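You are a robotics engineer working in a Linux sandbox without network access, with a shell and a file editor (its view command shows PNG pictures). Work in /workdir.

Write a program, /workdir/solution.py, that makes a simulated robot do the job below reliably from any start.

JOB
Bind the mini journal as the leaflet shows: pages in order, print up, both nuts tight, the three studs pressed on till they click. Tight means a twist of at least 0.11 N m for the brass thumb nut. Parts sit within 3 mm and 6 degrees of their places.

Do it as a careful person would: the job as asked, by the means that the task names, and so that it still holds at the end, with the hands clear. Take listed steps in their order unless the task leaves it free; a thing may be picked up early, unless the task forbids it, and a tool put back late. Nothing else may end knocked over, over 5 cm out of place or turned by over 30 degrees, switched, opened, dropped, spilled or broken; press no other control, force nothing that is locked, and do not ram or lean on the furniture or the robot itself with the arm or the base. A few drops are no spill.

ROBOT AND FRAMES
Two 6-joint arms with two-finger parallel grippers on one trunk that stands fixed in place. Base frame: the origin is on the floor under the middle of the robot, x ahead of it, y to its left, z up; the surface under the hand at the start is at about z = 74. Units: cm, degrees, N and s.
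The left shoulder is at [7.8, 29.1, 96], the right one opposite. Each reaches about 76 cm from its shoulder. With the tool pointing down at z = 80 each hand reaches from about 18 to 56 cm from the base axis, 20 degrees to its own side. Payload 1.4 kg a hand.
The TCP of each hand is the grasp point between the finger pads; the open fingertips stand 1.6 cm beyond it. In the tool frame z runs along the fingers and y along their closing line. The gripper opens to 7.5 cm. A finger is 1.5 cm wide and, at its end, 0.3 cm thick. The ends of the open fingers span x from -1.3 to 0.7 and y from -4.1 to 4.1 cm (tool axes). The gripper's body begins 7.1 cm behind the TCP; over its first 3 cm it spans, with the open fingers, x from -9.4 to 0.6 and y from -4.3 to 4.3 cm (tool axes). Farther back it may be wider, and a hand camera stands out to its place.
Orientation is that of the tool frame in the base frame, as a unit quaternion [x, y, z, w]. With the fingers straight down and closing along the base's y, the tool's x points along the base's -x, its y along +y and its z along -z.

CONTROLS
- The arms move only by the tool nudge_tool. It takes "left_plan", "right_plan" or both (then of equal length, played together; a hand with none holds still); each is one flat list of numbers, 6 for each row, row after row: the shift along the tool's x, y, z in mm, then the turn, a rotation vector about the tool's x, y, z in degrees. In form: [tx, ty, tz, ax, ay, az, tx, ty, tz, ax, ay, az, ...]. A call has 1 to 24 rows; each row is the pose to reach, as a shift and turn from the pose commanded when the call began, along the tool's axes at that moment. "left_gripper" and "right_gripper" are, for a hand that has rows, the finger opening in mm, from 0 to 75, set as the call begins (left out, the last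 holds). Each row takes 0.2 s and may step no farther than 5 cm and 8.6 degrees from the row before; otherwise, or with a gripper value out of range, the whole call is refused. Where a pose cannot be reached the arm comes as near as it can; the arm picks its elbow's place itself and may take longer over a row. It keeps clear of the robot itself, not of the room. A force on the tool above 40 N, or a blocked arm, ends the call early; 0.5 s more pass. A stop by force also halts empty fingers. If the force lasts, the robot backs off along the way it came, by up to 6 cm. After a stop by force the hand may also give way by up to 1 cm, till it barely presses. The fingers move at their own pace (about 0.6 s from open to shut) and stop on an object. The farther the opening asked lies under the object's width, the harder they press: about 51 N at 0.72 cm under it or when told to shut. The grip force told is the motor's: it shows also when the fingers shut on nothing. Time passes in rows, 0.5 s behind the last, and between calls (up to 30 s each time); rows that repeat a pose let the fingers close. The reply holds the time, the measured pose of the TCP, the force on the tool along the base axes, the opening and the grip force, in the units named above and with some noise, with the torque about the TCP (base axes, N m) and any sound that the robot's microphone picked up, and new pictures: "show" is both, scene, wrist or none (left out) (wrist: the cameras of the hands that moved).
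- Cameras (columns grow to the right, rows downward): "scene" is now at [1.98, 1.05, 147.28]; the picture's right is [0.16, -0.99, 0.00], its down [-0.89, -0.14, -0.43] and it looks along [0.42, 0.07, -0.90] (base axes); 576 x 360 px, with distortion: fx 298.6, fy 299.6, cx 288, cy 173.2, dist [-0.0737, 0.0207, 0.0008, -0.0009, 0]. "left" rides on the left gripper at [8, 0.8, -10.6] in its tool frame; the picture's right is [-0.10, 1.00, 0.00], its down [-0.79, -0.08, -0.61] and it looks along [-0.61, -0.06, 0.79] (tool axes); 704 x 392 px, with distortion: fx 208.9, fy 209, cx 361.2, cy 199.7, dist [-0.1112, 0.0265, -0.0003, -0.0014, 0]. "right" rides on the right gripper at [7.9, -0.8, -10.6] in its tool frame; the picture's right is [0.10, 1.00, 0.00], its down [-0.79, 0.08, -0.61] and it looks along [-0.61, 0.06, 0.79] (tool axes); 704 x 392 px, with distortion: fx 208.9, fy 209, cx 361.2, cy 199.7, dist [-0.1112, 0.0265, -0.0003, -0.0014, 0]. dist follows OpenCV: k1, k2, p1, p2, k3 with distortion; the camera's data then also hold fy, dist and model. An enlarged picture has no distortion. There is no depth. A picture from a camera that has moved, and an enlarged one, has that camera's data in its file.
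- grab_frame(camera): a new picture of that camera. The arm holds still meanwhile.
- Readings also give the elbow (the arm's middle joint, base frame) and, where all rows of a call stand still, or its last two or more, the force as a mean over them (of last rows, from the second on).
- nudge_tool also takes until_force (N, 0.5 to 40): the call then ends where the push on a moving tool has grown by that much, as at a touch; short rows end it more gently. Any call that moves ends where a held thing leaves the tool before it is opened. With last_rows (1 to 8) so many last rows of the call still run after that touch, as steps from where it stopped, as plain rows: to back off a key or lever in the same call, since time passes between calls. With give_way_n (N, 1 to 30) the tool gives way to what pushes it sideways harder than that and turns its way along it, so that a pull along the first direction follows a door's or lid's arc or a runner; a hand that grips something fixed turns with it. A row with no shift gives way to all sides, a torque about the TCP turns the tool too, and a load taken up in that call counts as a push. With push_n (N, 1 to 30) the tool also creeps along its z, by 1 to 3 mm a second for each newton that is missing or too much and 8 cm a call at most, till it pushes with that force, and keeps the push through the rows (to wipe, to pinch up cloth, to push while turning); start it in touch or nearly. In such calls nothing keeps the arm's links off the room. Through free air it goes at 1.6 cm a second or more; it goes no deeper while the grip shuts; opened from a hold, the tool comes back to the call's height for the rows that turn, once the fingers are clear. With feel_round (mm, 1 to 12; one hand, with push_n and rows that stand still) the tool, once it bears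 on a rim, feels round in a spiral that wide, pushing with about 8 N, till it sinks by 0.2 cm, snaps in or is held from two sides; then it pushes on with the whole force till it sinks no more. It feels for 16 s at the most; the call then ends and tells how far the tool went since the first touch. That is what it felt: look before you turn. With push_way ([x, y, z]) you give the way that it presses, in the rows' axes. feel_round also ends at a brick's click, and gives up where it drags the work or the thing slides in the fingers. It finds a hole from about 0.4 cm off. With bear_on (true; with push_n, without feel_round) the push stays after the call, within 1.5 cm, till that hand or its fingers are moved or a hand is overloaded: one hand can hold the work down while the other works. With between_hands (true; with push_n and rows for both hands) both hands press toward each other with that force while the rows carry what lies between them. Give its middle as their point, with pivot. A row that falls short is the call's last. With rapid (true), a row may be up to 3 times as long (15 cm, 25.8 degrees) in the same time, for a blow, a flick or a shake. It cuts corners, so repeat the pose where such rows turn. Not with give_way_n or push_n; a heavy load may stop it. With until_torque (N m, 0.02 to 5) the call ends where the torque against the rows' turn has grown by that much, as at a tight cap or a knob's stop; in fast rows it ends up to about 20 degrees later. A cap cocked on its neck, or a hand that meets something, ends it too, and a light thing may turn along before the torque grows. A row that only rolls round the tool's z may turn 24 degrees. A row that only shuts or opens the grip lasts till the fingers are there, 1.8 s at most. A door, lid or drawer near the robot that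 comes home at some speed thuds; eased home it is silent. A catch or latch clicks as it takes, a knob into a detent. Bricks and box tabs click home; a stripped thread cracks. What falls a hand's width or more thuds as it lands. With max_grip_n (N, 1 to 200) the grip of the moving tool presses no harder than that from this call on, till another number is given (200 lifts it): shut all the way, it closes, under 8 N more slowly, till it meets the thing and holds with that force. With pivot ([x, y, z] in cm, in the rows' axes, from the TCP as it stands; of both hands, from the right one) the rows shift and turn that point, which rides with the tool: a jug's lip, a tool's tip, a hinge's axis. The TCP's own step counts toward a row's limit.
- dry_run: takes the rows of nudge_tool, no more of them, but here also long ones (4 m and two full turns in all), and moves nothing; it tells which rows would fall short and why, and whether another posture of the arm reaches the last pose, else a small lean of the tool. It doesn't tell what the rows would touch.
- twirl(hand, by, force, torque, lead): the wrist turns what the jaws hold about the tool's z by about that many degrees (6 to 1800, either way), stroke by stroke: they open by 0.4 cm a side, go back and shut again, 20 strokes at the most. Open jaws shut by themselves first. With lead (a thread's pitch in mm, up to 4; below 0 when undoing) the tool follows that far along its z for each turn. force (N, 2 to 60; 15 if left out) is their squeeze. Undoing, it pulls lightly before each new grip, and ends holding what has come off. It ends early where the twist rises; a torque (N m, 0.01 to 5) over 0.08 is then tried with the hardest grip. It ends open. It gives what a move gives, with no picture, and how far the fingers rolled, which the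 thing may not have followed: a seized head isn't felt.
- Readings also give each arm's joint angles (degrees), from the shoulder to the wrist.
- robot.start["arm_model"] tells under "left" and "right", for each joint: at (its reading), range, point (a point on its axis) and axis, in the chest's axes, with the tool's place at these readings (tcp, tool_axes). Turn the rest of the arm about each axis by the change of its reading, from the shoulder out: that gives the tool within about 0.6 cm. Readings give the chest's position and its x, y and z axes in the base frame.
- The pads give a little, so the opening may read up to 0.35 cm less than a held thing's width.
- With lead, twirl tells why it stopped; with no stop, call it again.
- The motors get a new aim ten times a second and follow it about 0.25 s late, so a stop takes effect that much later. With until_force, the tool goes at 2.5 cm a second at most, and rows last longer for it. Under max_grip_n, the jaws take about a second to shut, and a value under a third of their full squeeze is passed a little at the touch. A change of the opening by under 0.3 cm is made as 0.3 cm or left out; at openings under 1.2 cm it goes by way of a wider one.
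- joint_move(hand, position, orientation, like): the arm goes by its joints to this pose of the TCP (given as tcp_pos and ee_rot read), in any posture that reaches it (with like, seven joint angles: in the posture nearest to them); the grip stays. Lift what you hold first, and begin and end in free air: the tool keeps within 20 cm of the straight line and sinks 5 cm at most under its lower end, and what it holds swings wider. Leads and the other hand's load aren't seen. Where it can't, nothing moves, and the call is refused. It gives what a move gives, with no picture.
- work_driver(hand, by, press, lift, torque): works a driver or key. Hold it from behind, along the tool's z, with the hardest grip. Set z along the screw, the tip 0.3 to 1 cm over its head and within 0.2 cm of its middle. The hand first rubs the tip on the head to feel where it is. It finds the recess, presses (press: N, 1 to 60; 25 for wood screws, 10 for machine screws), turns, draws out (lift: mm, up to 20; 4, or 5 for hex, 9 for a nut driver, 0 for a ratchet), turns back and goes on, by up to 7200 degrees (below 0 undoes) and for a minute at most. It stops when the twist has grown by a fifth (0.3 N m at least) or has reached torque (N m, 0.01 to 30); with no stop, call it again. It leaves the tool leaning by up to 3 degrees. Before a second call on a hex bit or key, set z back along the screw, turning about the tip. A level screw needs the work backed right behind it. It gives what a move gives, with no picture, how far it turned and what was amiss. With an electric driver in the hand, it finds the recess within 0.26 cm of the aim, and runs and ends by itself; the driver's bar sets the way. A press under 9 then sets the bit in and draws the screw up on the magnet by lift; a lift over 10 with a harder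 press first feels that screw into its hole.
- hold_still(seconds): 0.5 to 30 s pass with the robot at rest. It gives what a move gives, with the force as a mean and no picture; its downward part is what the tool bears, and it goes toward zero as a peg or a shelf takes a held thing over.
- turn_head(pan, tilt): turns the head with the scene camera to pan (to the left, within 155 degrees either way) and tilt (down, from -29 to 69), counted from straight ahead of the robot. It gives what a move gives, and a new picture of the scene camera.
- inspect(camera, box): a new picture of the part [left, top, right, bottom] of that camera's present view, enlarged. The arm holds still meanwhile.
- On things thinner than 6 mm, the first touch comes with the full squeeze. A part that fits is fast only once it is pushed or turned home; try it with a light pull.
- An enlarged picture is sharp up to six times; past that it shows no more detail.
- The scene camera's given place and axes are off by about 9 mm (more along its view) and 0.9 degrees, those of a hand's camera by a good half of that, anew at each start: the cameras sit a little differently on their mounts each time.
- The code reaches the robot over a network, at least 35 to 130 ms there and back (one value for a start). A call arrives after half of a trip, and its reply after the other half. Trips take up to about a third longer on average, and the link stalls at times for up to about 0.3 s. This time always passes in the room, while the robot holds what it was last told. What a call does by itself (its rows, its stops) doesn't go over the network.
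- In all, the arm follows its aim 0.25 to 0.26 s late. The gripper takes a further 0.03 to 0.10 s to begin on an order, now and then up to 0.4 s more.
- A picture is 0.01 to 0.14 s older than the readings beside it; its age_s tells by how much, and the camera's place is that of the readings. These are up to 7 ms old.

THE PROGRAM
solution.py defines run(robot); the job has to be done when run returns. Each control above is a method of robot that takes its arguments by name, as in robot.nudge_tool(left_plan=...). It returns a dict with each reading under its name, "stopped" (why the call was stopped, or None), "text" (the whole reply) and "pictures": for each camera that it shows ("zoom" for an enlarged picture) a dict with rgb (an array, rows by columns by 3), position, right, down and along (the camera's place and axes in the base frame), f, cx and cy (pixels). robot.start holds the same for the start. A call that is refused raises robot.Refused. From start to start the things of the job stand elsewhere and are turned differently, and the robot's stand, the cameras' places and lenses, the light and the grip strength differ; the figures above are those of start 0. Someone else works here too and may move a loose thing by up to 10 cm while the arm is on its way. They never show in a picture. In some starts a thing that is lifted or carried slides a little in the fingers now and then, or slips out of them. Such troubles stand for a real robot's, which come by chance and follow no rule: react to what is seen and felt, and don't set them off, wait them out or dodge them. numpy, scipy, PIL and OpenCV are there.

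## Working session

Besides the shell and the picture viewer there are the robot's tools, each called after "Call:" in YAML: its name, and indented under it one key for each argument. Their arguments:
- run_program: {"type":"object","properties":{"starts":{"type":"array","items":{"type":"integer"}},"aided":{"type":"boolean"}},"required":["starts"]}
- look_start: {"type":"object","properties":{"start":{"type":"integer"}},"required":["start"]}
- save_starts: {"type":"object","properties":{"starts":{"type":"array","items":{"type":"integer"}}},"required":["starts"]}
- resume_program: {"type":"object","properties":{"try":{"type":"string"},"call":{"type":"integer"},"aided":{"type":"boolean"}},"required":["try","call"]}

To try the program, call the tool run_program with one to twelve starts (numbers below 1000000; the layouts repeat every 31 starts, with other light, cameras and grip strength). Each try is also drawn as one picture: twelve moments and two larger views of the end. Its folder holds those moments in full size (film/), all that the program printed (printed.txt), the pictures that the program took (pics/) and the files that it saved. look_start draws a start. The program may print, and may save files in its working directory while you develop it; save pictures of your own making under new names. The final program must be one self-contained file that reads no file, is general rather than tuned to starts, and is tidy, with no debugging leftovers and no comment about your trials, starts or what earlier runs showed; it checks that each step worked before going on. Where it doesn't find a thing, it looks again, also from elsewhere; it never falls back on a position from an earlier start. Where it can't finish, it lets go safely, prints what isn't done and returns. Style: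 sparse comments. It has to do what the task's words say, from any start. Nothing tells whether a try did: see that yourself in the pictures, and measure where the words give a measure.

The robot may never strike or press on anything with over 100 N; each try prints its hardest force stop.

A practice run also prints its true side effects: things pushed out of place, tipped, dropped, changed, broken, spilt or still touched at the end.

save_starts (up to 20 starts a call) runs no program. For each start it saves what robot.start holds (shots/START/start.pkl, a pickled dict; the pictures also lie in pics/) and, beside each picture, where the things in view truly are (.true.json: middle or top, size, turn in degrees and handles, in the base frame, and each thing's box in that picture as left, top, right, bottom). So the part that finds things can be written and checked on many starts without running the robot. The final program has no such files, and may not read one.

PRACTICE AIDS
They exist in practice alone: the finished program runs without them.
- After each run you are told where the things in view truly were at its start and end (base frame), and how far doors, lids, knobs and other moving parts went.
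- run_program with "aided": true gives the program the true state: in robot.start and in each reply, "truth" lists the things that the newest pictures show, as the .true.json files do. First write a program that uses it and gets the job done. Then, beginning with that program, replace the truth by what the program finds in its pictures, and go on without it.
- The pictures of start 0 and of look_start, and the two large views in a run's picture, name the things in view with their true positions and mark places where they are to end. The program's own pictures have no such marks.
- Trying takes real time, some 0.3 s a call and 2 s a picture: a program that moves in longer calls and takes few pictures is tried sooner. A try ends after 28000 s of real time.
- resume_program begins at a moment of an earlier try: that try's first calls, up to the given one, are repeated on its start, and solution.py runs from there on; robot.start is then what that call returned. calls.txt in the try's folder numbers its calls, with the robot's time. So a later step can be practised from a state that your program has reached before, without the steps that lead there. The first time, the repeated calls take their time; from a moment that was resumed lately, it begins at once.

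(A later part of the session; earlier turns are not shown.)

```bash
cd /workdir; kill -- -$(cat /tmp/bash_jobs.1000/53a720f8b351/pid); sleep 1; cat /tmp/bash_jobs.1000/53a720f8b351/stdout; cat src/a_base.py src/b_view.py src/c_search.py
```

```text
"""Binds the mini journal.

Lengths are in cm. The world frame is the cutting mat's: its origin lies under the middle of the
jig, x runs along the spine, y toward the spine. The mat's grid tells each camera where it is.
"""
import collections
import contextlib
import functools
import itertools

import cv2
import numpy as np
from scipy.spatial.transform import Rotation

TABLE_Z, MAT_Z, RAIL_Z, BOARD_Z, LEDGE_Z, POST_Z = 74.0, 74.9, 75.7, 78.14, 80.2, 81.1
MAT_HALF, JIG_HALF = np.array([15.0, 38.0]), np.array([7.0, 4.8])
GRID = 2.0
POST_X, POST_Y, PEG_Y = 3.6, 1.9, -1.0
TIP, REACH, PAD = 1.6, 1.76, 0.6
DOWN = np.diag([-1.0, 1.0, -1.0])
UP = np.array([0.0, 0.0, 1.0])


class Trouble(Exception):
    pass


def turn(vector):
    return Rotation.from_rotvec(np.radians(vector)).as_matrix()


def angles(matrix):
    return np.degrees(Rotation.from_matrix(matrix).as_rotvec())


def frame(position, rotation=np.eye(3)):
    T = np.eye(4)
    T[:3, :3], T[:3, 3] = rotation, position
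    return T


def tool(position, lean=0.0, yaw=0.0):
    """Fingers down, leaning away from the camera's side by lean."""
    return frame(position, turn([0, 0, yaw]) @ turn([0, -lean, 0]) @ DOWN)


def moved(T, step):
    """Shifts a pose by step[:3] and turns it about its own origin by step[3:], in outer axes."""
    return frame(T[:3, 3] + step[:3], turn(step[3:]) @ T[:3, :3])


def raised(T, by):
    return frame(T[:3, 3] + by * UP, T[:3, :3])


def gap(A, B):
    """The step that takes B to A."""
    return np.r_[A[:3, 3] - B[:3, 3], angles(A[:3, :3] @ B[:3, :3].T)]


def carry(T, points):
    return np.asarray(points, float) @ T[:3, :3].T + T[:3, 3]


def gauge(points, tolerance, about):
    """Rows that turn a step about a point into the shifts of other points, in tolerances."""
    rows = [np.c_[np.eye(3), np.radians(np.cross(np.eye(3), p - about)).T] for p in np.atleast_2d(points)]
    return np.vstack([r / np.asarray(tolerance)[:, None] for r in rows])


def best_step(misses, weight, off, sigma):
    """The step that best cancels misses(step), of which large ones count little, and off, in sigmas."""
    step = np.zeros(len(off))
    e = misses(step)
    E = np.array([misses(0.01 * nudge) - e for nudge in np.eye(len(off))]).T / 0.01
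    for _ in range(20):
        W = E.T * weight ** 2 / (1 + (e + E @ step) ** 2)
        step = -np.linalg.solve(W @ E + np.diag(sigma ** -2.0), W @ e + off / sigma ** 2)
    return step


def unit(v):
    return v / np.maximum(np.linalg.norm(v, axis=-1, keepdims=True), 1e-9)


def within(points, half):
    return (np.abs(np.asarray(points)[..., :2]) < half).all(-1)


def heading(v):
    return np.degrees(np.arctan2(v[1], v[0]))


def apart(a, b):
    return abs((a - b + 180) % 360 - 180)


def tilt(T):
    return np.degrees(np.arccos(np.clip(T[2, 2], -1, 1)))


inv = np.linalg.inv
norm = np.linalg.norm


class View:
    """A picture with its lens and its pose: told is as the robot gives it, T in the world."""

    def __init__(self, picture):
        self.rgb = picture["rgb"].astype(np.float32)
        self.f = np.array([picture["f"], picture.get("fy", picture["f"])])
        self.c = np.array([picture["cx"], picture["cy"]]) - 0.5
        self.dist = np.array(picture.get("dist", np.zeros(5)), float)
        axes = np.array([picture["right"], picture["down"], picture["along"]]).T
        self.told = frame(picture["position"], Rotation.from_matrix(axes).as_matrix())
        self.T = self.told
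        self.size = np.array(self.rgb.shape[1::-1])
        self.grey, self.support = None, 0

    def bend(self, xy):
        k1, k2, p1, p2 = self.dist[:4]
        x, y = xy[..., 0], xy[..., 1]
        r = x * x + y * y
        g = 1 + k1 * r + k2 * r * r
        return np.stack([x * g + 2 * p1 * x * y + p2 * (r + 2 * x * x),
                         y * g + p1 * (r + 2 * y * y) + 2 * p2 * x * y], -1)

    def project(self, points, T=None):
        T = self.T if T is None else T
        local = (np.asarray(points, float) - T[:3, 3]) @ T[:3, :3]
        xy = np.clip(local[..., :2] / np.maximum(local[..., 2:], 1e-2), -20, 20)
        return (self.bend(xy) if self.dist.any() else xy) * self.f + self.c

    def ray(self, pixels, T=None):
        T = self.T if T is None else T
        xy = bent = (np.asarray(pixels, float) - self.c) / self.f
        for _ in range(25 if self.dist.any() else 0):
            xy = xy + 0.8 * (bent - self.bend(xy))
        return np.concatenate([xy, np.ones_like(xy[..., :1])], -1) @ T[:3, :3].T

    def on_level(self, pixels, z, T=None):
        T = self.T if T is None else T
        d = self.ray(pixels, T)
        return T[:3, 3] + d * (z - T[2, 3]) / np.minimum(d[..., 2:], -1e-3)

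    def inside(self, pixels, margin=3):
        return ((pixels > margin) & (pixels < self.size - 1 - margin)).all(-1)

    def sample(self, pixels, image=None):
        image = self.rgb if image is None else image
        uv = np.clip(pixels, -9, 9999).astype(np.float32).reshape(len(pixels), -1, 2)
        out = cv2.remap(image, uv[..., 0], uv[..., 1], cv2.INTER_LINEAR)
        return out.reshape(pixels.shape[:-1] + image.shape[2:])

    def plan(self, z, xs, ys):
        """The level z seen from above: rows along xs, columns along ys."""
        X, Y = np.meshgrid(xs, ys, indexing="ij")
        return self.sample(self.project(np.stack([X, Y, np.full_like(X, z)], -1)))


def grid_pieces():
    middles = [(x, y, MAT_Z, 0) for x in range(-14, 15, 2) for y in range(-35, 36, 2)]
    middles += [(x, y, MAT_Z, 1) for y in range(-36, 37, 2) for x in range(-13, 14, 2)]
    middles = np.array(middles)
    return middles[:, :3], middles[:, 3].astype(int)


GRID_MIDDLES, GRID_AXES = grid_pieces()


def grid_marks(view, span):
    """Finds pieces of grid line within span of where they are expected.

    Gives their pixels, the world axis across each, their contrast and pixels per cm across them.
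    """
    uv = view.project(GRID_MIDDLES)
    across, along = np.eye(3)[GRID_AXES], np.eye(3)[1 - GRID_AXES]
    way, side = (10 * (view.project(GRID_MIDDLES + 0.1 * step) - uv) for step in (along, across))
    scale = np.abs(way[:, 0] * side[:, 1] - way[:, 1] * side[:, 0]) / (norm(way, axis=1) + 1e-9)
    depth = unit(GRID_MIDDLES - view.T[:3, 3]) @ view.T[:3, 2]
    keep = view.inside(uv) & (depth > 0.5) & (scale > 4.5) & (norm(way, axis=1) > 3)
    if keep.sum() < 8:
        raise Trouble("the mat is out of view")
    middles, axes, across, along, scale = (a[keep] for a in (GRID_MIDDLES, GRID_AXES, across, along, scale))
    blur = np.maximum(0.9 / scale, 0.035)
    count = 61 if span > 0.6 else 31
    t = np.linspace(-1, 1, count) * (span + 2.5 * blur)[:, None]
    s = np.linspace(-0.85, 0.85, 18)
    patch = view.sample(view.project(middles[:, None, None] + t[:, :, None, None] * across[:, None, None]
                                     + s[None, None, :, None] * along[:, None, None]))
    light = np.log(patch.mean(-1) + 3)
    tint = np.log(patch.mean(2) + 3)
    tint -= tint.mean(-1, keepdims=True)
    level = light.mean((1, 2))
    plain = np.ptp(cv2.blur(light.reshape(-1, 18), (3, 1)).reshape(light.shape), axis=(1, 2)) < 0.65
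    plain &= level > np.log(0.55 * (np.median(view.rgb[::8, ::8]) if view.grey is None else view.grey.mean()))
    if view.grey is not None:
        plain &= np.ptp(tint.mean(1) - np.log(view.grey + 3), axis=1) < 0.25
    u = (t[:, :, None] - t[:, None, :]) / blur[:, None, None]
    bell = np.exp(-u * u / 2)
    bell /= bell.sum(2, keepdims=True)
    hat = bell * ((bell * u * u).sum(2, keepdims=True) - u * u)
    ridge = (hat * light.mean(2)[:, None, :]).sum(2)
    ridge[np.abs(t) > span] = -1
    rows, i = np.arange(len(t)), np.clip(ridge.argmax(1), 1, count - 2)
    before, peak, after = ridge[rows, i - 1], ridge[rows, i], ridge[rows, i + 1]
    step = np.abs((bell * u * light.mean(2)[:, None, :]).sum(2)[rows, i] - ((bell * u).sum(2) * level[:, None])[rows, i])
    good = plain & (before > -1) & (after > -1) & (peak > 0.006) & (step < 0.6 * peak + 0.014)
    if good.sum() < 4:
        raise Trouble("the mat's grid doesn't show")
    good &= np.abs(tint - np.median(tint[good].mean(1), 0)).max((1, 2)) < 0.08
    good &= np.abs(level - np.median(level[good] if good.any() else level)) < 0.5
    if good.sum() < 4:
        raise Trouble("the mat's grid doesn't show")
    view.grey = np.median(patch[good].mean((1, 2)), 0)
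    offset = t[rows, i] + 0.5 * (before - after) / np.minimum(before - 2 * peak + after, -1e-9) * (t[:, 1] - t[:, 0])
    pixels = view.project(middles + offset[:, None] * across)
    return pixels[good], axes[good], peak[good], scale[good]


def grid_misses(view, marks, T):
    spot = view.on_level(marks[0], MAT_Z, T)[np.arange(len(marks[1])), marks[1]]
    return spot - GRID * np.round(spot / GRID), spot


def grid_fit(view, marks, T, prior, sigma, noise, use=None):
    _, axes, contrast, scale = marks
    miss, spot = grid_misses(view, marks, T)
    use = np.ones(len(axes), bool) if use is None else use
    lines, rays, rows = (spot - miss)[use], view.ray(marks[0][use], np.eye(4)), np.arange(use.sum())
    weight = (np.sqrt(np.minimum(contrast / 0.04, 1)) / np.maximum(noise, np.maximum(0.3 / scale, 0.009)))[use]

    def misses(step):
        C = moved(T, step)
        d = rays @ C[:3, :3].T
        return weight * ((C[:3, 3] + d * (MAT_Z - C[2, 3]) / np.minimum(d[:, 2:], -1e-3))[rows, axes[use]] - lines)

    for _ in range(2):
        T = moved(T, best_step(misses, 1.0, gap(T, prior), sigma))
    return T


def grid_lock(view, marks, seed, sigma):
    """Locks onto the grid in a patch about seed and grows the patch."""
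    spots = view.on_level(marks[0], MAT_Z)
    reach = norm(spots - seed, axis=1)
    miss, _ = grid_misses(view, marks, view.T)
    shift = np.zeros(6)
    for axis in (0, 1):
        weight = np.minimum(marks[2], 0.04) * np.exp(-(reach / 4) ** 2) * (marks[1] == axis)
        shift[axis] = -np.angle((weight * np.exp(2j * np.pi * miss / GRID)).sum()) * GRID / (2 * np.pi)
    T = start = moved(view.T, shift)
    for radius in (4.5, 7, 10, 15, 25, 99):
        T = grid_fit(view, marks, T, start, sigma, 0.1, reach < radius)
    return T, (np.abs(grid_misses(view, marks, T)[0]) < 0.15).sum()


def bold_line_votes(view, marks, axis):
    """Every fifth line is bolder: the evidence for each of the five ways the lock may lie."""
    miss, spot = grid_misses(view, marks, view.T)
    use = (np.abs(miss) < 0.03 + 0.6 / marks[3]) & (marks[1] == axis)
    index, strength = np.round(spot[use] / GRID).astype(int), np.log(marks[2][use])
    places = view.on_level(marks[0][use], MAT_Z)
    beside = (norm(places[:, None] - places[None], axis=2) < 4.7) & (index[:, None] != index[None])
    excess = np.array([s - np.median(strength[b]) if b.sum() > 1 else np.nan for s, b in zip(strength, beside)])
    votes = np.zeros(5)
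    for line in np.unique(index):
        values = excess[(index == line) & ~np.isnan(excess)]
        if len(values):
            votes[line % 5] += min(len(values), 5) * (np.clip(np.median(values), 0, 0.8) - 0.35)
    return votes


def bold_line_shift(view, marks, prior, doubt):
    off, shift = (prior - view.T) @ [0, 0, 1.2 * (prior[2, 3] - MAT_Z), 1], np.zeros(6)
    for axis in (0, 1):
        votes = bold_line_votes(view, marks, axis)
        shift[axis] = GRID * max(range(-2, 3), key=lambda k: votes[-k % 5]
                                 - 1.5 * np.log1p(((k * GRID - off[axis]) / (doubt + 0.5)) ** 2))
    return shift


def grid_guess(view, sigma):
    """The best of a few locks that start where the grid shows richest."""
    marks = grid_marks(view, 1.0)
    spots = view.on_level(marks[0], MAT_Z)
    near = np.exp(-(norm(spots[:, None] - spots[None], axis=2) / 4) ** 2) * np.minimum(marks[2], 0.04)
    rich = np.minimum(near @ (marks[1] == 0), near @ (marks[1] == 1))
    best, most = view.T, 0
    for _ in range(4):
        seed = spots[rich.argmax()]
        rich[norm(spots - seed, axis=1) < 5] = 0
        T, count = grid_lock(view, marks, seed, sigma)
        if count > most:
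            best, most = T, count
        if most > 0.8 * len(spots):
            break
    return best


def locate(view, doubt=0.5, tilt=2.0):
    """Sets view.T from the mat's grid; it is off by about doubt (cm) and tilt (degrees) before."""
    prior, sigma = view.T, np.r_[[doubt] * 3, [tilt] * 3]
    found = []
    for search in (False, True):
        view.T = prior
        try:
            if search:
                view.T = grid_guess(view, sigma + [0.5, 0.5, 0.5, 0, 0, 0])
            for span, noise in ((0.45, 0.1), (0.25, 0.03)):
                marks = grid_marks(view, span)
                view.T = grid_fit(view, marks, view.T, view.T if search else prior, sigma, noise)
            view.T = moved(view.T, bold_line_shift(view, marks, prior, doubt))
            marks = grid_marks(view, 0.16)
        except Trouble:
            continue
        view.T = grid_fit(view, marks, view.T, view.T, sigma, 0.0)
        good = np.abs(grid_misses(view, marks, view.T)[0]) < 0.015 + 0.4 / marks[3]
        support = min((good & (marks[1] == axis)).sum() for axis in (0, 1))
        strain = norm(gap(view.T, prior) / sigma)
        if support + good.sum() / 5 >= 6 and good.mean() > 0.7 and strain < 9:
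            found.append((good.sum() - strain ** 2, max(support, 5), view.T))
            if doubt < 1 and support >= 12 and good.mean() > 0.9 and strain < 2:
                break
    if not found:
        view.T = prior
        raise Trouble("the mat's grid doesn't fit the picture")
    _, view.support, view.T = max(found, key=lambda f: f[0])
    return view


BENCH = np.array([[-20.0, -46.0], [30.0, 46.0]])


def lattice(low, high, step):
    xs, ys = (np.arange(a, b + step / 2, step) for a, b in zip(low, high))
    return xs, ys, np.stack(np.meshgrid(xs, ys, indexing="ij"), -1)


def at_level(spots, z):
    return np.concatenate([spots, np.full((*spots.shape[:-1], 1), z)], -1)


def find_mat(view):
    """The world frame in the base frame: a grey mat on a lighter table, the dark jig and its light board in the middle."""
    spots = lattice(-MAT_HALF - 3, MAT_HALF + 3, 0.5)[2]
    mat = within(spots, MAT_HALF - 0.5) & ~within(spots, JIG_HALF + [3, 1])
    regions = [~within(spots, MAT_HALF + 1), mat, mat & within(spots, [15, 9]),
               within(spots, JIG_HALF) & ~within(spots, [9, 3.6]), within(spots, [5, 2.5])]
    xs, ys, _ = lattice([5, -75], [90, 75], 0.5)
    best, world = 0.01, None
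    for yaw in range(-12, 13, 2):
        R = frame([0, 0, 0], turn([0, 0, yaw]))
        view.T = inv(R) @ view.told
        plan = view.plan(MAT_Z + 1, xs, ys) + 1
        light, tinted = plan.mean(-1), plan.min(-1) < 0.7 * plan.max(-1)
        for grey in np.geomspace(50, 160, 8):
            same = (np.abs(np.log(light / grey)) < 0.22) & ~tinted
            kinds = [light > 1.25 * grey, same, same, light < 0.8 * grey, light > 1.15 * grey]
            score = np.prod([0.05 + cv2.matchTemplate(kind.astype(np.float32), (region / region.sum()).astype(np.float32), cv2.TM_CCORR)
                             for kind, region in zip(kinds, regions)], axis=0)
            i, j = np.unravel_index(score.argmax(), score.shape)
            if score[i, j] > best:
                best, world = score[i, j], R @ frame([xs[i] - spots[0, 0, 0], ys[j] - spots[0, 0, 1], 0])
    if world is None:
        raise Trouble("the mat doesn't show")
    return world


class Leaflet:
    """It stands behind the mat and leans back. Its frame lies in the middle of its foot, x pointing behind it."""

    half, rise = 21.0, np.array([0.47, 0, 0.88])
    shell = np.array([half, 30])

    def __init__(self, view):
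        xs, ys, spots = lattice([10, -48], [40, 48], 0.25)
        light = np.log(view.plan(TABLE_Z, xs, ys).mean(-1) + 5)
        dark = cv2.morphologyEx(light, cv2.MORPH_BLACKHAT, np.ones((7, 7), np.uint8))
        dark = np.clip((dark - 0.03) / 0.08, 0, 1) * (spots[..., 0] > MAT_HALF[0] + 0.7)
        near, best = lattice([-10, -27], [10, 27], 0.25)[2], -np.inf
        for yaw in range(-18, 19):
            x, y = np.moveaxis(near @ turn([0, 0, yaw])[:2, :2], -1, 0)
            foot, face = ((np.abs(y) < self.half) & (x > -0.3) & (x < depth) for depth in (0.3, 6))
            around = (np.abs(y) < self.half + 4) & (x > -2) & (x < 3) & ((x < -0.5) | (np.abs(y) > self.half + 0.7 + x / 4))
            score = cv2.filter2D(dark, -1, foot / foot.sum() + face / face.sum() - 2.5 * around / around.sum(), borderType=cv2.BORDER_CONSTANT)
            i, j = np.unravel_index(score.argmax(), score.shape)
            if score[i, j] > best:
                best, self.T = score[i, j], frame([xs[i], ys[j], TABLE_Z], turn([0, 0, yaw]))
        self.T = max((self.T @ frame([0, y, 0]) for y in np.arange(-5, 5.1, 0.25)), key=lambda T: self.sides_show(view, T))

    def sides_show(self, view, T):
        """How well its two sides at that pose part plain table from the card and its frame."""
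        across = np.outer([-1, 1], self.half + np.array([-1.0, -0.3, 0.7, 1.4, 2.1]))[..., None] * [0, 1, 0]
        seen = np.log(view.sample(view.project(carry(T, across[:, :, None] + np.outer(range(1, 13), self.rise)))) + 5)
        steps = np.minimum(norm(np.median(np.diff(seen, axis=1), axis=2), axis=2), 0.15)
        return (steps @ [0.5, 1, -1, -1]).sum()

    def top_at(self, points, margin=0.0, ramp=99.0):
        x, y, _ = np.moveaxis(carry(inv(self.T), points), -1, 0)
        height = np.minimum((x + margin) * self.rise[2] / self.rise[0], 28) - ramp * np.maximum(np.abs(y) - self.half - margin, 0)
        return (TABLE_Z + height) * (height > 0)
```

```bash
cd /workdir; cat src/d_things.py src/g_room.py
```

```text
def tones(rgb, grey):
    return np.log((rgb + 8) / (grey + 8))


def circle(radius, z, count=40):
    a = np.arange(count) * 2 * np.pi / count
    return np.c_[radius * np.cos(a), radius * np.sin(a), np.full(count, z)]


def edges_near(view, uv, out, span, like=None, plain=0.0):
    """The edges within span pixels of uv along out, and their weights.

    With like, those where it falls count fully, and other strong ones by plain.
    """
    k = np.arange(-2 * span - 6, 2 * span + 7) / 2
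    beside = np.array([[-1.3], [0], [1.3]]) * (out[:, ::-1] * [1, -1])[:, None, None]
    profile = view.sample(uv[:, None, None] + k[:, None, None] * out[:, None, None] + beside).mean(2)
    rise = norm(profile[:, 8:-4] - profile[:, 4:-8], axis=2) / view.grey.mean()
    score = np.sqrt(rise) * np.exp(-0.5 * (k[6:-6] / span) ** 2)
    if like is None:
        score *= 0.5 * (rise > 0.06)
    else:
        likes = like(profile)
        score *= np.maximum(likes[:, :-12], plain * (rise > 0.1)) * (1.02 - likes[:, 12:])
    score = score[:, 1:-1] * (rise[:, 1:-1] >= rise[:, :-2]) * (rise[:, 1:-1] > rise[:, 2:])
    rows, i = np.arange(len(uv)), score.argmax(1)
    before, peak, after = rise[rows, i], rise[rows, i + 1], rise[rows, i + 2]
    offset = k[i + 7] + 0.25 * (before - after) / np.minimum(before - 2 * peak + after, -1e-9)
    weight = np.minimum(score[rows, i] / 0.25, 1) * (score[rows, i] > 0.04) * view.inside(uv, span + 4)
    return uv + (offset * (weight > 0))[:, None] * out, weight


class Thing:
    """Something whose pose T is fitted to its edges in pictures.

    Its marks are, for each piece of edge: its point, how that may swell, the number of its edge,
    the way out of it in the picture, and the pixel and weight of the edge found there.
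    In the fingers it may shift and turn by slip, and the share hidden of its edges doesn't show.
    """

    T = view = None
    refuted, failed, astray, certain = (), (), False, False

    def fit(self, views, prior, sigma, start=None):
        """The pose, and the share of its edges that the pictures bear out."""
        T = prior if start is None else start
        for reach, noise, give in ((0.4, 3.5, 0.2), (0.3, 2.0, 0.2), (0.18, 1.1, 0.6), (0.11, 0.6, 1), (0.09, 0.5, 1)):
            spans = [int(np.clip(reach * view.f[0] / norm(T[:3, 3] - view.T[:3, 3]), 3, 25)) for view in views]
            marks = [self.marks(view, T, span, reach < 0.15) for view, span in zip(views, spans)]
            edge, weight = (np.concatenate([m[i] for m in marks]) for i in (2, 5))
            swells = np.ones(marks[0][1].shape[2])

            def misses(step):
                pose = moved(T, step[:6])
                return np.concatenate([((view.project(carry(pose, points + swell @ step[6:])) - found) * out).sum(1)
                                       for view, (points, swell, _, out, found, _) in zip(views, marks)]) / noise

            step = best_step(misses, 0.7 * weight, np.r_[gap(T, prior), 0 * swells], np.r_[sigma, give * swells])
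            good = (np.abs(misses(step)) < 2.8) & (weight > 0)
            T = moved(T, step[:6])
        counts = np.bincount(edge, minlength=6)
        self.shares = np.where(counts > 0, np.bincount(edge, good, 6) / np.maximum(counts, 1), np.nan)
        return T, self.sureness()

    def find(self, views, prior, sigma, *wider, hidden=0.0):
        """The pose within sigma of prior or, where the pictures speak against that, within a wider spread.

        hidden is the share of its edges that isn't expected to show.
        """
        T, sureness = self.fit(views, prior, sigma)
        for spread in wider:
            strained = norm(gap(T, prior) / sigma) > 4.5
            if sureness < 0.85 * (1 - hidden) or strained:
                fits = [self.fit(views, prior, spread, start) for start in [T] + self.search(views, prior, spread)]
                best = max(fits, key=lambda fit: fit[1])
                if strained or best[1] > sureness + 0.07:
                    (T, sureness), sigma = best, spread
        self.sure = sureness
        if sureness < self.least_sure * (1 - hidden):
            raise Trouble(f"the {self.name} isn't where it was expected")
        return T


class Sheet(Thing):
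    """A page, the cover or the strip. Its frame lies in the middle of its top, y toward the spine."""

    least_sure, slip, hidden = 0.45, [0.15, 0.3, 0.4, 3, 6, 3], 0.0

    def __init__(self, name, width, length, colour, thickness=0.16, margin=0.9):
        self.name, self.width, self.length, self.thickness = name, width, length, thickness
        self.colour, self.spare = np.array(colour), 0.04
        self.holes = np.array([[x, width / 2 - margin, 0] for x in (-POST_X, POST_X)])
        self.shell = np.array([[x * length / 2, y * width / 2, 0] for x in (-1, 1) for y in (-1, 1)])
        xs = np.linspace(0.4 - length / 2, length / 2 - 0.4, 30)
        ys = np.linspace(0.35 - width / 2, width / 2 - 0.35, int(3 * width) + 2)
        edges = [(np.array([[x, s * width / 2, 0] for x in xs]), np.tile([0, s, 0], (len(xs), 1))) for s in (-1, 1)]
        edges += [(np.array([[s * length / 2, y, 0] for y in ys]), np.tile([s, 0, 0], (len(ys), 1))) for s in (-1, 1)]
        edges += [(hole + circle(0.3, 0, 16), -circle(1, 0, 16)) for hole in self.holes]
        self.points, self.normals = (np.vstack(a) for a in zip(*edges))
        self.edge = np.concatenate([[i] * len(e[0]) for i, e in enumerate(edges)])
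        sides, along = np.eye(6)[self.edge, :4], np.where(self.edge < 2, *(self.points[:, :2] / self.shell[-1, :2]).T)
        vague = 0.025 if thickness < 0.2 else 0.06
        self.swell = self.normals[:, :, None] * np.c_[vague * sides, vague / 2 * sides * along[:, None], 0.03 * (self.edge > 3)][:, None]
        self.face = np.array([[x, y, 0] for x in 0.9 * xs for y in np.linspace(-0.3, 0.3, 5) * width])
        self.underside = np.vstack([self.face, self.points]) - thickness * UP

    def like(self, tone, colour=None):
        """How well tones match its colour, from 0 to 1, with allowance for shade."""
        colour = self.colour if colour is None else colour
        light = tone.mean(-1) - colour.mean()
        vivid = norm(colour - colour.mean())
        hue = norm(tone - colour - light[..., None], axis=-1) / (0.05 + 0.25 * vivid)
        return np.exp(-0.5 * hue ** 2 - 0.5 * (light / (np.where(light < 0, 0.5, 0.2) + 0.6 * vivid)) ** 2)

    def marks(self, view, T, span, fine):
        seen = tones(view.sample(view.project(carry(T, self.face))), view.grey)
        seen = np.median(seen - seen.mean(1, keepdims=True), 0) + np.percentile(seen.mean(1), 75)
        colour = seen if self.like(seen) > 0.3 else self.colour
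        points, normals = carry(T, self.points), self.normals @ T[:3, :3].T
        uv = view.project(points)
        out = unit(view.project(points + 0.02 * np.cross(T[:3, 2], normals)) - uv)[:, ::-1] * [1, -1]
        out *= np.sign((out * (view.project(points + 0.02 * normals) - uv)).sum(1, keepdims=True))
        found = edges_near(view, uv, out, span, lambda rgb: self.like(tones(rgb, view.grey), colour))
        return self.points, self.swell, self.edge, out, *found

    def matcher(self, views):
        """A function that tells, for steps from a pose, how well its outline there frames its colour, to that reach."""
        likes = [cv2.GaussianBlur(self.like(tones(view.rgb, view.grey)).astype(np.float32), (0, 0), 1.5) for view in views]

        def match(T, steps, reach):
            depth = np.where(self.edge < 4, min(reach, self.width / 3), min(reach, 0.25))[:, None] * self.normals
            local = np.vstack([(self.points - depth)[::2], (self.points + depth)[::2], self.face[::7]]) @ T[:3, :3].T
            points = np.einsum("nij,kj->nki", turn(steps[:, 3:]), local) + T[:3, 3] + steps[:, None, :3]
            seen = np.mean([view.sample(view.project(points), like) for view, like in zip(views, likes)], axis=0)
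            inner, outer, face = (part.mean(1) for part in np.split(seen, np.array([1, 2]) * len(depth[::2]), axis=1))
            return inner - outer + max(reach - 0.5, 0) * (face - outer)

        return match

    def home_in(self, match, T, spread):
        """Scatters poses about T, ever closer about those that match best."""
        random, mean, spread = np.random.default_rng(0), np.zeros(6), np.array(spread, float)
        for reach in (0.7, 0.55, 0.4, 0.3, 0.2, 0.14):
            steps = mean + spread * random.standard_normal((600, 6))
            best = steps[np.argsort(-match(T, steps, reach))[:25]]
            mean, spread = best.mean(0), 0.15 * spread + best.std(0)
        return moved(T, best[0])

    def search(self, views, T, spread):
        T = self.home_in(self.matcher(views), T, spread)
        return [T @ frame([x, 0, 0]) for x in (0, -0.3, 0.3)]

    def size_up(self, views, place, others):
        """Finds how it lies, flat or leaning, within some 10 cm of place."""
        match, fits, start = self.matcher(views), [], frame(place * [1, 1, 0])
        steps = np.random.default_rng(0).standard_normal((8000, 6)) * [5, 5, 0, 22, 14, 22]
        below = np.einsum("nij,kj->nki", turn(steps[:, 3:]), self.underside[::7]) + start[:3, 3] + steps[:, None, :3]
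        steps[:, 2] = (surface(below + TABLE_Z * UP, others) - below[..., 2]).max(1)
        scores = match(start, steps, 1.0)
        for _ in range(6):
            step = steps[scores.argmax()]
            scores[norm((steps - step) / [2, 2, 2, 25, 15, 20], axis=1) < 1.3] = -9
            T = self.home_in(match, self.home_in(match, moved(start, step), [1, 1, 1, 15, 10, 12]), [0.4, 0.4, 0.4, 6, 3, 3])
            for pose in (T, T @ frame([0, 0, 0], turn([0, 0, 180]))):
                pose, sureness = self.fit(views, pose, [0.5, 0.5, 0.5, 5, 5, 5])
                fits.append((sureness + match(pose, np.zeros((1, 6)), 0.3)[0] + 0.04 * pose[0, 0], sureness, pose))
        self.fits = sorted(fits, key=lambda fit: -fit[0])  #D
        score, sureness, T = max(fits, key=lambda fit: fit[0])
        if score < 0.8 or sureness < self.least_sure:
            raise Trouble(f"the {self.name} isn't where it was expected")
        return T

    def sureness(self):
        return self.shares.mean()

    def spot(self, views, others):
        """How well, up to about 1, and where its colour best fills its outline. Places on the jig count less."""
        xs, ys, spots = lattice(*BENCH, 0.25)
        near = lattice([-7, -7], [7, 7], 0.25)[2]
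        half, best, pose = self.shell[-1, :2], 0, None
        free = ~within(spots, JIG_HALF + [1.5, 0.5]) & (surface(at_level(spots, RAIL_Z), others) < 78)
        places = [(RAIL_Z, 1.6 * free), (BOARD_Z + 1, 0.55 * within(spots, JIG_HALF + 7))]
        for view, (level, weight) in itertools.product(views, places):
            for place in self.refuted:
                weight = weight * np.where(norm(spots - place[:2], axis=-1) < 6, 0.4, 1)
            plan = view.plan(level, xs, ys)
            like = (weight * self.like(tones(plan, view.grey))).astype(np.float32)
            for yaw in range(-90, 90, 6):
                local = near @ turn([0, 0, yaw])[:2, :2]
                inside, around = within(local, half - 0.1), within(local, half + 1.2) & ~within(local, half + 0.3)
                score = cv2.filter2D(like, -1, inside / inside.sum(), borderType=cv2.BORDER_CONSTANT)
                score -= cv2.filter2D(like + ~plan.any(-1), -1, around / around.sum(), borderType=cv2.BORDER_REPLICATE)
                i, j = np.unravel_index(score.argmax(), score.shape)
                if score[i, j] > best:
                    best, pose = score[i, j], frame([xs[i], ys[j], level + self.thickness], turn([0, 0, yaw]))
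        return best, pose

    def top_at(self, points, margin=0.0):
        local = carry(inv(self.T), points)
        return within(local, self.shell[-1, :2] + margin) * (points[..., 2] - local[..., 2])


class Round(Thing):
    """A nut, stud, post or peg. Its frame lies in its middle, z along its axis toward its top.

    shape lists the rings (radius, z) that make its outline, lines the rings that show on its ends,
    bores the ends (z) that show a dark hole.
    """

    least_sure, slip, hidden = 0.4, [0.06, 0.06, 0.4, 2, 2, 2], 0.4

    def __init__(self, name, hue, shape, lines=(), bores=()):
        self.name, self.hue, self.bores = name, np.array(hue) - 1 / 3, bores
        self.lines = [*lines, *[(0.26, z) for z in bores]]
        self.shell = self.underside = np.vstack([circle(*ring) for ring in shape])
        self.radius, self.height = self.shell[:, 0].max(), np.ptp(self.shell[:, 2])
        self.width = 2 * self.radius
        self.waist = np.linspace(*[z for radius, z in shape if radius == self.radius], 9)[:, None] * UP
        self.clicked = False

    def like(self, rgb, grey, faintest=0.3):
        """How well pixels match its hue, from 0 to 1, whatever their brightness."""
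        c = rgb / grey
        c = (c - c.mean(-1, keepdims=True)) / (c.sum(-1, keepdims=True) + 0.15)
        share = c @ self.hue / (self.hue @ self.hue)
        off = norm(c - share[..., None] * self.hue, axis=-1) / norm(self.hue) / np.maximum(share, 0.3)
        return np.clip((share - faintest) / 0.33, 0, 1) * np.exp(-(off / 0.4) ** 4)

    def blob(self, rgb, grey, radius, faintest=0.28):
        """Its hue against the background's, with the glare and the holes within; radius is its own in pixels."""
        small, large = (cv2.getStructuringElement(cv2.MORPH_ELLIPSE, (2 * int(k * radius) + 1,) * 2) for k in (0.5, 1.7))
        like, light = self.like(rgb, grey, faintest).astype(np.float32), rgb.mean(-1) + 1
        behind = cv2.morphologyEx(like, cv2.MORPH_OPEN, large)
        like = (like - behind) / np.maximum(1 - behind, 0.4)
        glare = light / np.maximum(cv2.morphologyEx(light, cv2.MORPH_OPEN, large), 1.3 * grey.mean())
        glare = np.clip(6 * (glare - 1.25), 0, 1).astype(np.float32) * cv2.dilate(like, small, iterations=3)
        return cv2.morphologyEx(np.maximum(like, glare * (rgb.max(-1) > 225)), cv2.MORPH_CLOSE, small)

    def outline(self, view, T, count=60):
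        """Points on the part of its outline that is in sight, and the ways out of it in the picture."""
        uv = view.project(carry(T, self.shell))
        hull = cv2.convexHull(uv.astype(np.float32), returnPoints=False)[:, 0]
        hull = np.r_[hull, hull[0]]
        sides = np.diff(uv[hull], axis=0)
        run = np.r_[0, np.cumsum(norm(sides, axis=1))]
        at = (np.arange(count) + 0.5) / count * run[-1]
        points = np.stack([np.interp(at, run, c) for c in self.shell[hull].T], 1)
        shown = in_sight(view, carry(T, points))
        shown |= shown.sum() < 15
        return points[shown], unit(sides[np.searchsorted(run, at) - 1][shown, ::-1] * [1, -1])

    def marks(self, view, T, span, fine):
        points, out = self.outline(view, T)
        found = edges_near(view, view.project(carry(T, points)), out, span, lambda rgb: self.like(rgb, view.grey), 0.3)
        marks, eye = [(points, np.zeros(len(out), int), out, *found)], unit(carry(inv(T), view.T[:3, 3]))
        for i, (radius, z) in enumerate(self.lines, 1):
            points = circle(radius, z, int(16 + 20 * radius))
            if fine and eye[2] * np.sign(z) > 0.25 and in_sight(view, carry(T, points)).mean() > 0.6:
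                uv = view.project(carry(T, points))
                out = unit((np.roll(uv, 1, 0) - np.roll(uv, -1, 0))[:, ::-1] * [1, -1])
                found, weight = edges_near(view, uv, out, max(span // 2, 2))
                marks.append((points, np.full(len(out), i), out, found, weight * in_sight(view, carry(T, points))))
        points, *rest = (np.concatenate(a) for a in zip(*marks))
        return points, points[:, :, None] * 0.03, *rest

    def sureness(self):
        return self.shares[0]

    def matcher(self, view, place):
        """A function that shifts a pose near place, level and within reach, to where its outline best holds the blob.

        It also gives how well that is, in areas of its end.
        """
        scale = 14 * norm(place - view.T[:3, 3]) / view.f[0] / self.radius
        corner = view.project(place) - 60 / scale
        M = np.c_[scale * np.eye(2), -scale * corner]
        crop = cv2.warpAffine(cv2.GaussianBlur(view.rgb, (0, 0), 0.4 / scale), M, (120, 120))
        votes = 2 * self.blob(crop, view.grey, 14) - 1

        def match(T, reach):
            mask = np.zeros((120, 120), np.uint8)
            uv = (view.project(carry(T, self.outline(view, T)[0])) - corner) * scale
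            cv2.fillConvexPoly(mask, np.round(16 * uv).astype(np.int32), 1, shift=4)
            n = int(14 * reach / self.radius)
            score = cv2.matchTemplate(np.pad(votes, n, constant_values=-1), mask.astype(np.float32), cv2.TM_CCORR)
            shift = np.array(np.unravel_index(score.argmax(), score.shape))[::-1] - n
            return frame(view.on_level(view.project(T[:3, 3]) + shift / scale, T[2, 3]), T[:3, :3]), score.max() / 616

        return match

    def search(self, views, T, spread):
        return [self.matcher(views[0], T[:3, 3])(T, 3 * spread[0])[0]]

    def bore_shows(self, view, T):
        """Above 0 where the holes that face the camera are seen dark, below 0 where they are missing."""
        eye, shows = unit(carry(inv(T), view.T[:3, 3])), 0
        for z in self.bores:
            hole, face = carry(T, circle(0.12, z)), carry(T, circle(0.45, z))
            dark, light = (np.median(view.sample(view.project(ring)).max(-1)) for ring in (hole, face))
            facing = np.clip(eye[2] * np.sign(z) / 0.2 - 0.7, 0, 1) * in_sight(view, hole).mean()
            shows += facing * np.clip(0.7 - dark / (light + 5), -0.3, 0.3)
        return shows

    def size_up(self, views, place, others):
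        """Finds how it lies near place: upright, upside down, leaning or on its side, and on what."""
        matchers = [self.matcher(view, place) for view in views]
        pixel, fits = views[-1].project(matchers[-1](frame(place), 2.2)[0][:3, 3]), []
        lies = [(0, 0), (180, 0), *itertools.product((45, 90, 135), range(0, 360, 30))]
        for level, (tipped, way) in itertools.product({TABLE_Z, MAT_Z, *surface(place + circle(1, 0, 6), others)}, lies):
            R = turn([0, 0, way]) @ turn([0, tipped, 0])
            T = matchers[-1](frame(views[-1].on_level(pixel, level - (self.shell @ R[2]).min()), R), 0.6)[0]
            under = surface(T[:3, 3] + circle(0.8 if tipped % 90 else 0.35, 0, 6), others)
            if np.abs(under - level).min() > 0.05 or (tipped % 90 and np.ptp(under) < 0.3):
                continue
            give, poses, score = 12 if tipped % 180 else 0.1, [], 0
            for view, match in zip(views, matchers):
                pose, sureness = self.fit([view], T, [0.4, 0.4, 0.02 + give / 80, give, give, give], match(T, 0.4)[0])
                score += match(pose, 0)[1] + self.bore_shows(view, pose) + sureness + 0.7 * np.nansum(self.shares[1:] - 0.55)
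                poses.append(pose[:3, 2:])
            odd = 0.1 * (tipped > 0) + 0.2 * (12 < tilt(pose) % 90 < 78) + abs(headroom(carry(pose, self.shell), others, margin=-0.2))
            fits.append((score / len(views) - odd - 0.6 * norm(np.ptp(poses, axis=0)), sureness, pose))
        self.fits = sorted(fits, key=lambda fit: -fit[0])  #D
        score, sureness, T = max(fits, key=lambda fit: fit[0], default=(0, 0, None))
        if score < 0.5 or sureness < self.least_sure:
            raise Trouble(f"the {self.name} isn't where it was expected")
        self.certain = all(rival < score - 0.6 for rival, _, pose in fits if pose[:3, 2] @ T[:3, 2] < 0.9)
        return T

    def spot(self, views, others):
        """How well, up to 1, and where a disc of its hue stands out best, on the bench or on the journal."""
        bench, journal = lattice(*BENCH, 0.15), lattice([-8, -6], [8, 6], 0.15)
        away = norm(lattice([-2.4, -2.4], [2.4, 2.4], 0.15)[2], axis=-1)
        disc, ring = away < self.radius, np.abs(away - self.radius - 0.9) < 0.4
        best, pose, stack = 0, None, surface(np.zeros((1, 3)), [other for other in others if isinstance(other, Sheet)])[0]
        for (xs, ys, spots), level in ((bench, MAT_Z + 0.6), (journal, stack + 0.6 * self.height)):
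            points = at_level(spots, level)
            if spots is journal[2]:
                weight = 0.9 * within(spots, [5.6, 2.9]) * (stack > LEDGE_Z - 0.35)
            else:
                weight = 1.0 * within(spots - BENCH.mean(0), np.ptp(BENCH, axis=0) / 2 - 2)
                weight *= surface(points, others, margin=0) < 77
            for other in others:
                if isinstance(other, Round) and (other.hue == self.hue).all():
                    weight *= norm(spots - other.T[:2, 3], axis=-1) > 1.5
            for place in self.refuted:
                weight *= 1 - 0.7 * (norm(spots - place[:2], axis=-1) < 1.5)
            for view in views:
                plan = view.plan(level, xs, ys)
                blob = self.blob(plan, view.grey, self.radius / 0.15, 0.18)
                if spots is journal[2]:
                    blob *= within(spots, [6.2, 3.5])
                else:
                    blob[blob > 0] *= np.where(behind(view, points[blob > 0], others), 0.45, 1)
                score = weight * (cv2.filter2D(blob, -1, disc / disc.sum()) - 2 * cv2.filter2D(blob + ~plan.any(-1), -1, ring / ring.sum()))
                at = np.unravel_index(score.argmax(), score.shape)
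                if score[at] > best:
                    under = stack if spots is journal[2] else MAT_Z if within(points[at], MAT_HALF + 0.1) else TABLE_Z
                    best, pose = score[at], frame(view.on_level(view.project(points[at]), under + self.height / 2))
        return best, pose

    def top_at(self, points, margin=0.0):
        return (norm(points[..., :2] - self.T[:2, 3], axis=-1) < self.radius + 0.1 + margin) * carry(self.T, self.shell)[:, 2].max()


BRASS = (0.52, 0.37, 0.11)
POST = Round("post", BRASS, [(0.25, -0.5), (0.25, 0.35), (0.15, 0.5)], [(0.15, 0.5)])
PEG = Round("peg", BRASS, [(0.22, -0.18), (0.22, 0.09), (0.15, 0.18)], [(0.15, 0.18)])


def binding_order():
    """As the leaflet shows; the colours are logarithms against the mat's grey."""
    return [Sheet("red page", 5.6, 11.0, (0.57, -0.30, -0.45)),
            Sheet("yellow page", 5.45, 10.44, (0.72, 0.59, -0.28)),
            Sheet("blue page", 5.6, 11.0, (-0.18, 0.15, 0.53)),
            Sheet("brown page", 5.53, 10.63, (0.32, -0.01, -0.42), thickness=0.3),
            Sheet("pink page", 5.6, 11.0, (0.72, 0.35, 0.43)),
            Sheet("green page", 5.4, 10.2, (0.01, 0.38, -0.17)),
            Sheet("orange page", 5.56, 10.83, (0.69, 0.23, -0.53)),
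            Sheet("purple page", 5.46, 10.45, (0.24, -0.12, 0.32)),
            Sheet("teal page", 5.6, 11.0, (-0.47, 0.21, 0.24)),
            Sheet("cover", 5.75, 11.15, (0.73, 0.69, 0.57), thickness=0.24, margin=0.97),
            Sheet("spine strip", 1.8, 11.2, (-0.38, -0.56, -0.66))]


def nuts():
    shape = [(0.68, -0.7), (0.89, -0.2), (0.89, 0.7)]
    return [Round(f"{place} nut", BRASS, shape, shape[::2], [-0.7, 0.7]) for place in ("near", "far")]


def studs():
    """From the near peg to the far one, as the leaflet shows."""
    kinds = [("blue stud", 0.75, (0.22, 0.28, 0.5)), ("green stud", 0.85, (0.21, 0.49, 0.3)), ("red stud", 0.95, (0.61, 0.22, 0.17))]
    return [Round(name, hue, [(r - 0.05, -0.45), (r, -0.4), (r, 0.33), (r - 0.12, 0.45)], [(r - 0.22, 0.45)], [-0.45])
            for name, r, hue in kinds]


def ground(points, margin=0.12):
    """The height of the fixed things under points: table, mat, rails and jig."""
    points = np.asarray(points)
    x, y = points[..., 0], points[..., 1]
    rail = (np.abs(np.abs(np.abs(x) - 7.5) - 2.7) < 0.3 + margin) & (np.abs(y) > 9.9 - margin)
    rail &= (y < 36 + margin) & (y > np.where(x < 0, -26.9, -34.4) - margin)
    kinds = [np.hypot(np.abs(x) - POST_X, y - POST_Y) < 0.25 + margin, within(points, np.array([6.3, 3.5]) + margin),
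             within(points, JIG_HALF + margin), rail, within(points, MAT_HALF + margin)]
    return np.select(kinds, [POST_Z, BOARD_Z, 75.9, RAIL_Z, MAT_Z], TABLE_Z)


def surface(points, others, margin=0.12):
    """The height of the fixed things and the others, all widened by margin, under points."""
    plan = points[..., :2].reshape(-1, 2)
    low, high = plan.min(0, initial=99) - margin, plan.max(0, initial=-99) + margin
    near = [thing for thing in others if norm(thing.T[:2, 3] - np.clip(thing.T[:2, 3], low, high)) < 1.2 * thing.shell.max() + 0.3]
    return np.max([ground(points, margin)] + [thing.top_at(points, margin) for thing in near], 0)


def in_sight(view, points):
    """Which points aren't hidden behind the mat's edge."""
    eye = view.T[:3, 3]
    return (points[:, 2] > MAT_Z - 0.1) | ~within(eye + (points - eye) * (MAT_Z - eye[2]) / (points[:, 2:] - eye[2]), MAT_HALF)


def behind(view, points, others):
    """Which points are seen behind or on known things."""
    eye = view.T[:3, 3]
    ats = [eye + (points - eye) * (z - eye[2]) / (points[:, 2:] - eye[2]) for z in (75.0, 75.6, 77, 78, 80)]
    return np.any([surface(at, others) >= at[:, 2] for at in ats], axis=0)


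@functools.cache
def finger_points(*openings):
    grid = itertools.product(openings, (0, 0.3, 0.7, 1.3, 2.5), np.linspace(0, 1, 5), (-1, 1), (0, 1))
    opening, rise, across, side, out = np.array(list(grid)).T
    return np.c_[PAD - across * (2 * PAD + rise), side * (opening / 2 + out * (0.35 + 0.22 * rise)), REACH - rise]


def headroom(points, others, margin=0.12):
    """How far the lowest of the points stays above the fixed things and the others."""
    return (points[:, 2] - surface(points, others, margin)).min()


def past_journal(eye, point):
    """Whether the line of sight passes the journal in its jig."""
    line = np.linspace(eye, point, 24)
    return not (within(line, [6.0, 3.2]) & (line[:, 2] < LEDGE_Z)).any() or point[2] > BOARD_Z


def crossing_lift(points, floor):
    """How far points have to be raised to pass over floor, and higher over the jig."""
    away = norm(np.maximum(np.abs(points[:, :2]) - [8.5, 6.0], 0), axis=1)
    return max((np.maximum(floor, POST_Z + 2.2 - away) - points[:, 2]).max(), 0)


def pinch(lean, yaw, low, shift=0.0, bank=0.0):
    """The tool's pose about a point: the fingers' ends shift beyond it, their lowest corner low above it.

    A bank about the fingers' direction swings the camera up and aside, which lets the hand lean farther.
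    """
    R = tool([0, 0, 0], lean, yaw)
    place = turn([0, 0, yaw]) @ [shift, 0, low + PAD * abs(np.sin(np.radians(lean)))]
    T = frame(place - carry(R, [0, 0, REACH]), R[:3, :3])
    return frame([0, 0, 0], turn(bank * R[:3, 2])) @ T if bank else T


def easing(bend):
    """The cost of working with the elbow this straight: the straighter, the less precise."""
    return max(60 - bend, 0) / 10 + max(25 - bend, 0) / 3


def lowest(T):
    return carry(T, [[PAD, 0, REACH], [-PAD, 0, REACH]])[:, 2].min()


def on_pads(points):
    """The share of points, in the tool's frame, that lie well within the finger pads."""
    x, rise = points[:, 0], REACH - points[:, 2]
    return np.clip(np.min([PAD - x, rise, (x + PAD + rise) * 0.7], axis=0) / 0.2, 0, 1).mean()
```

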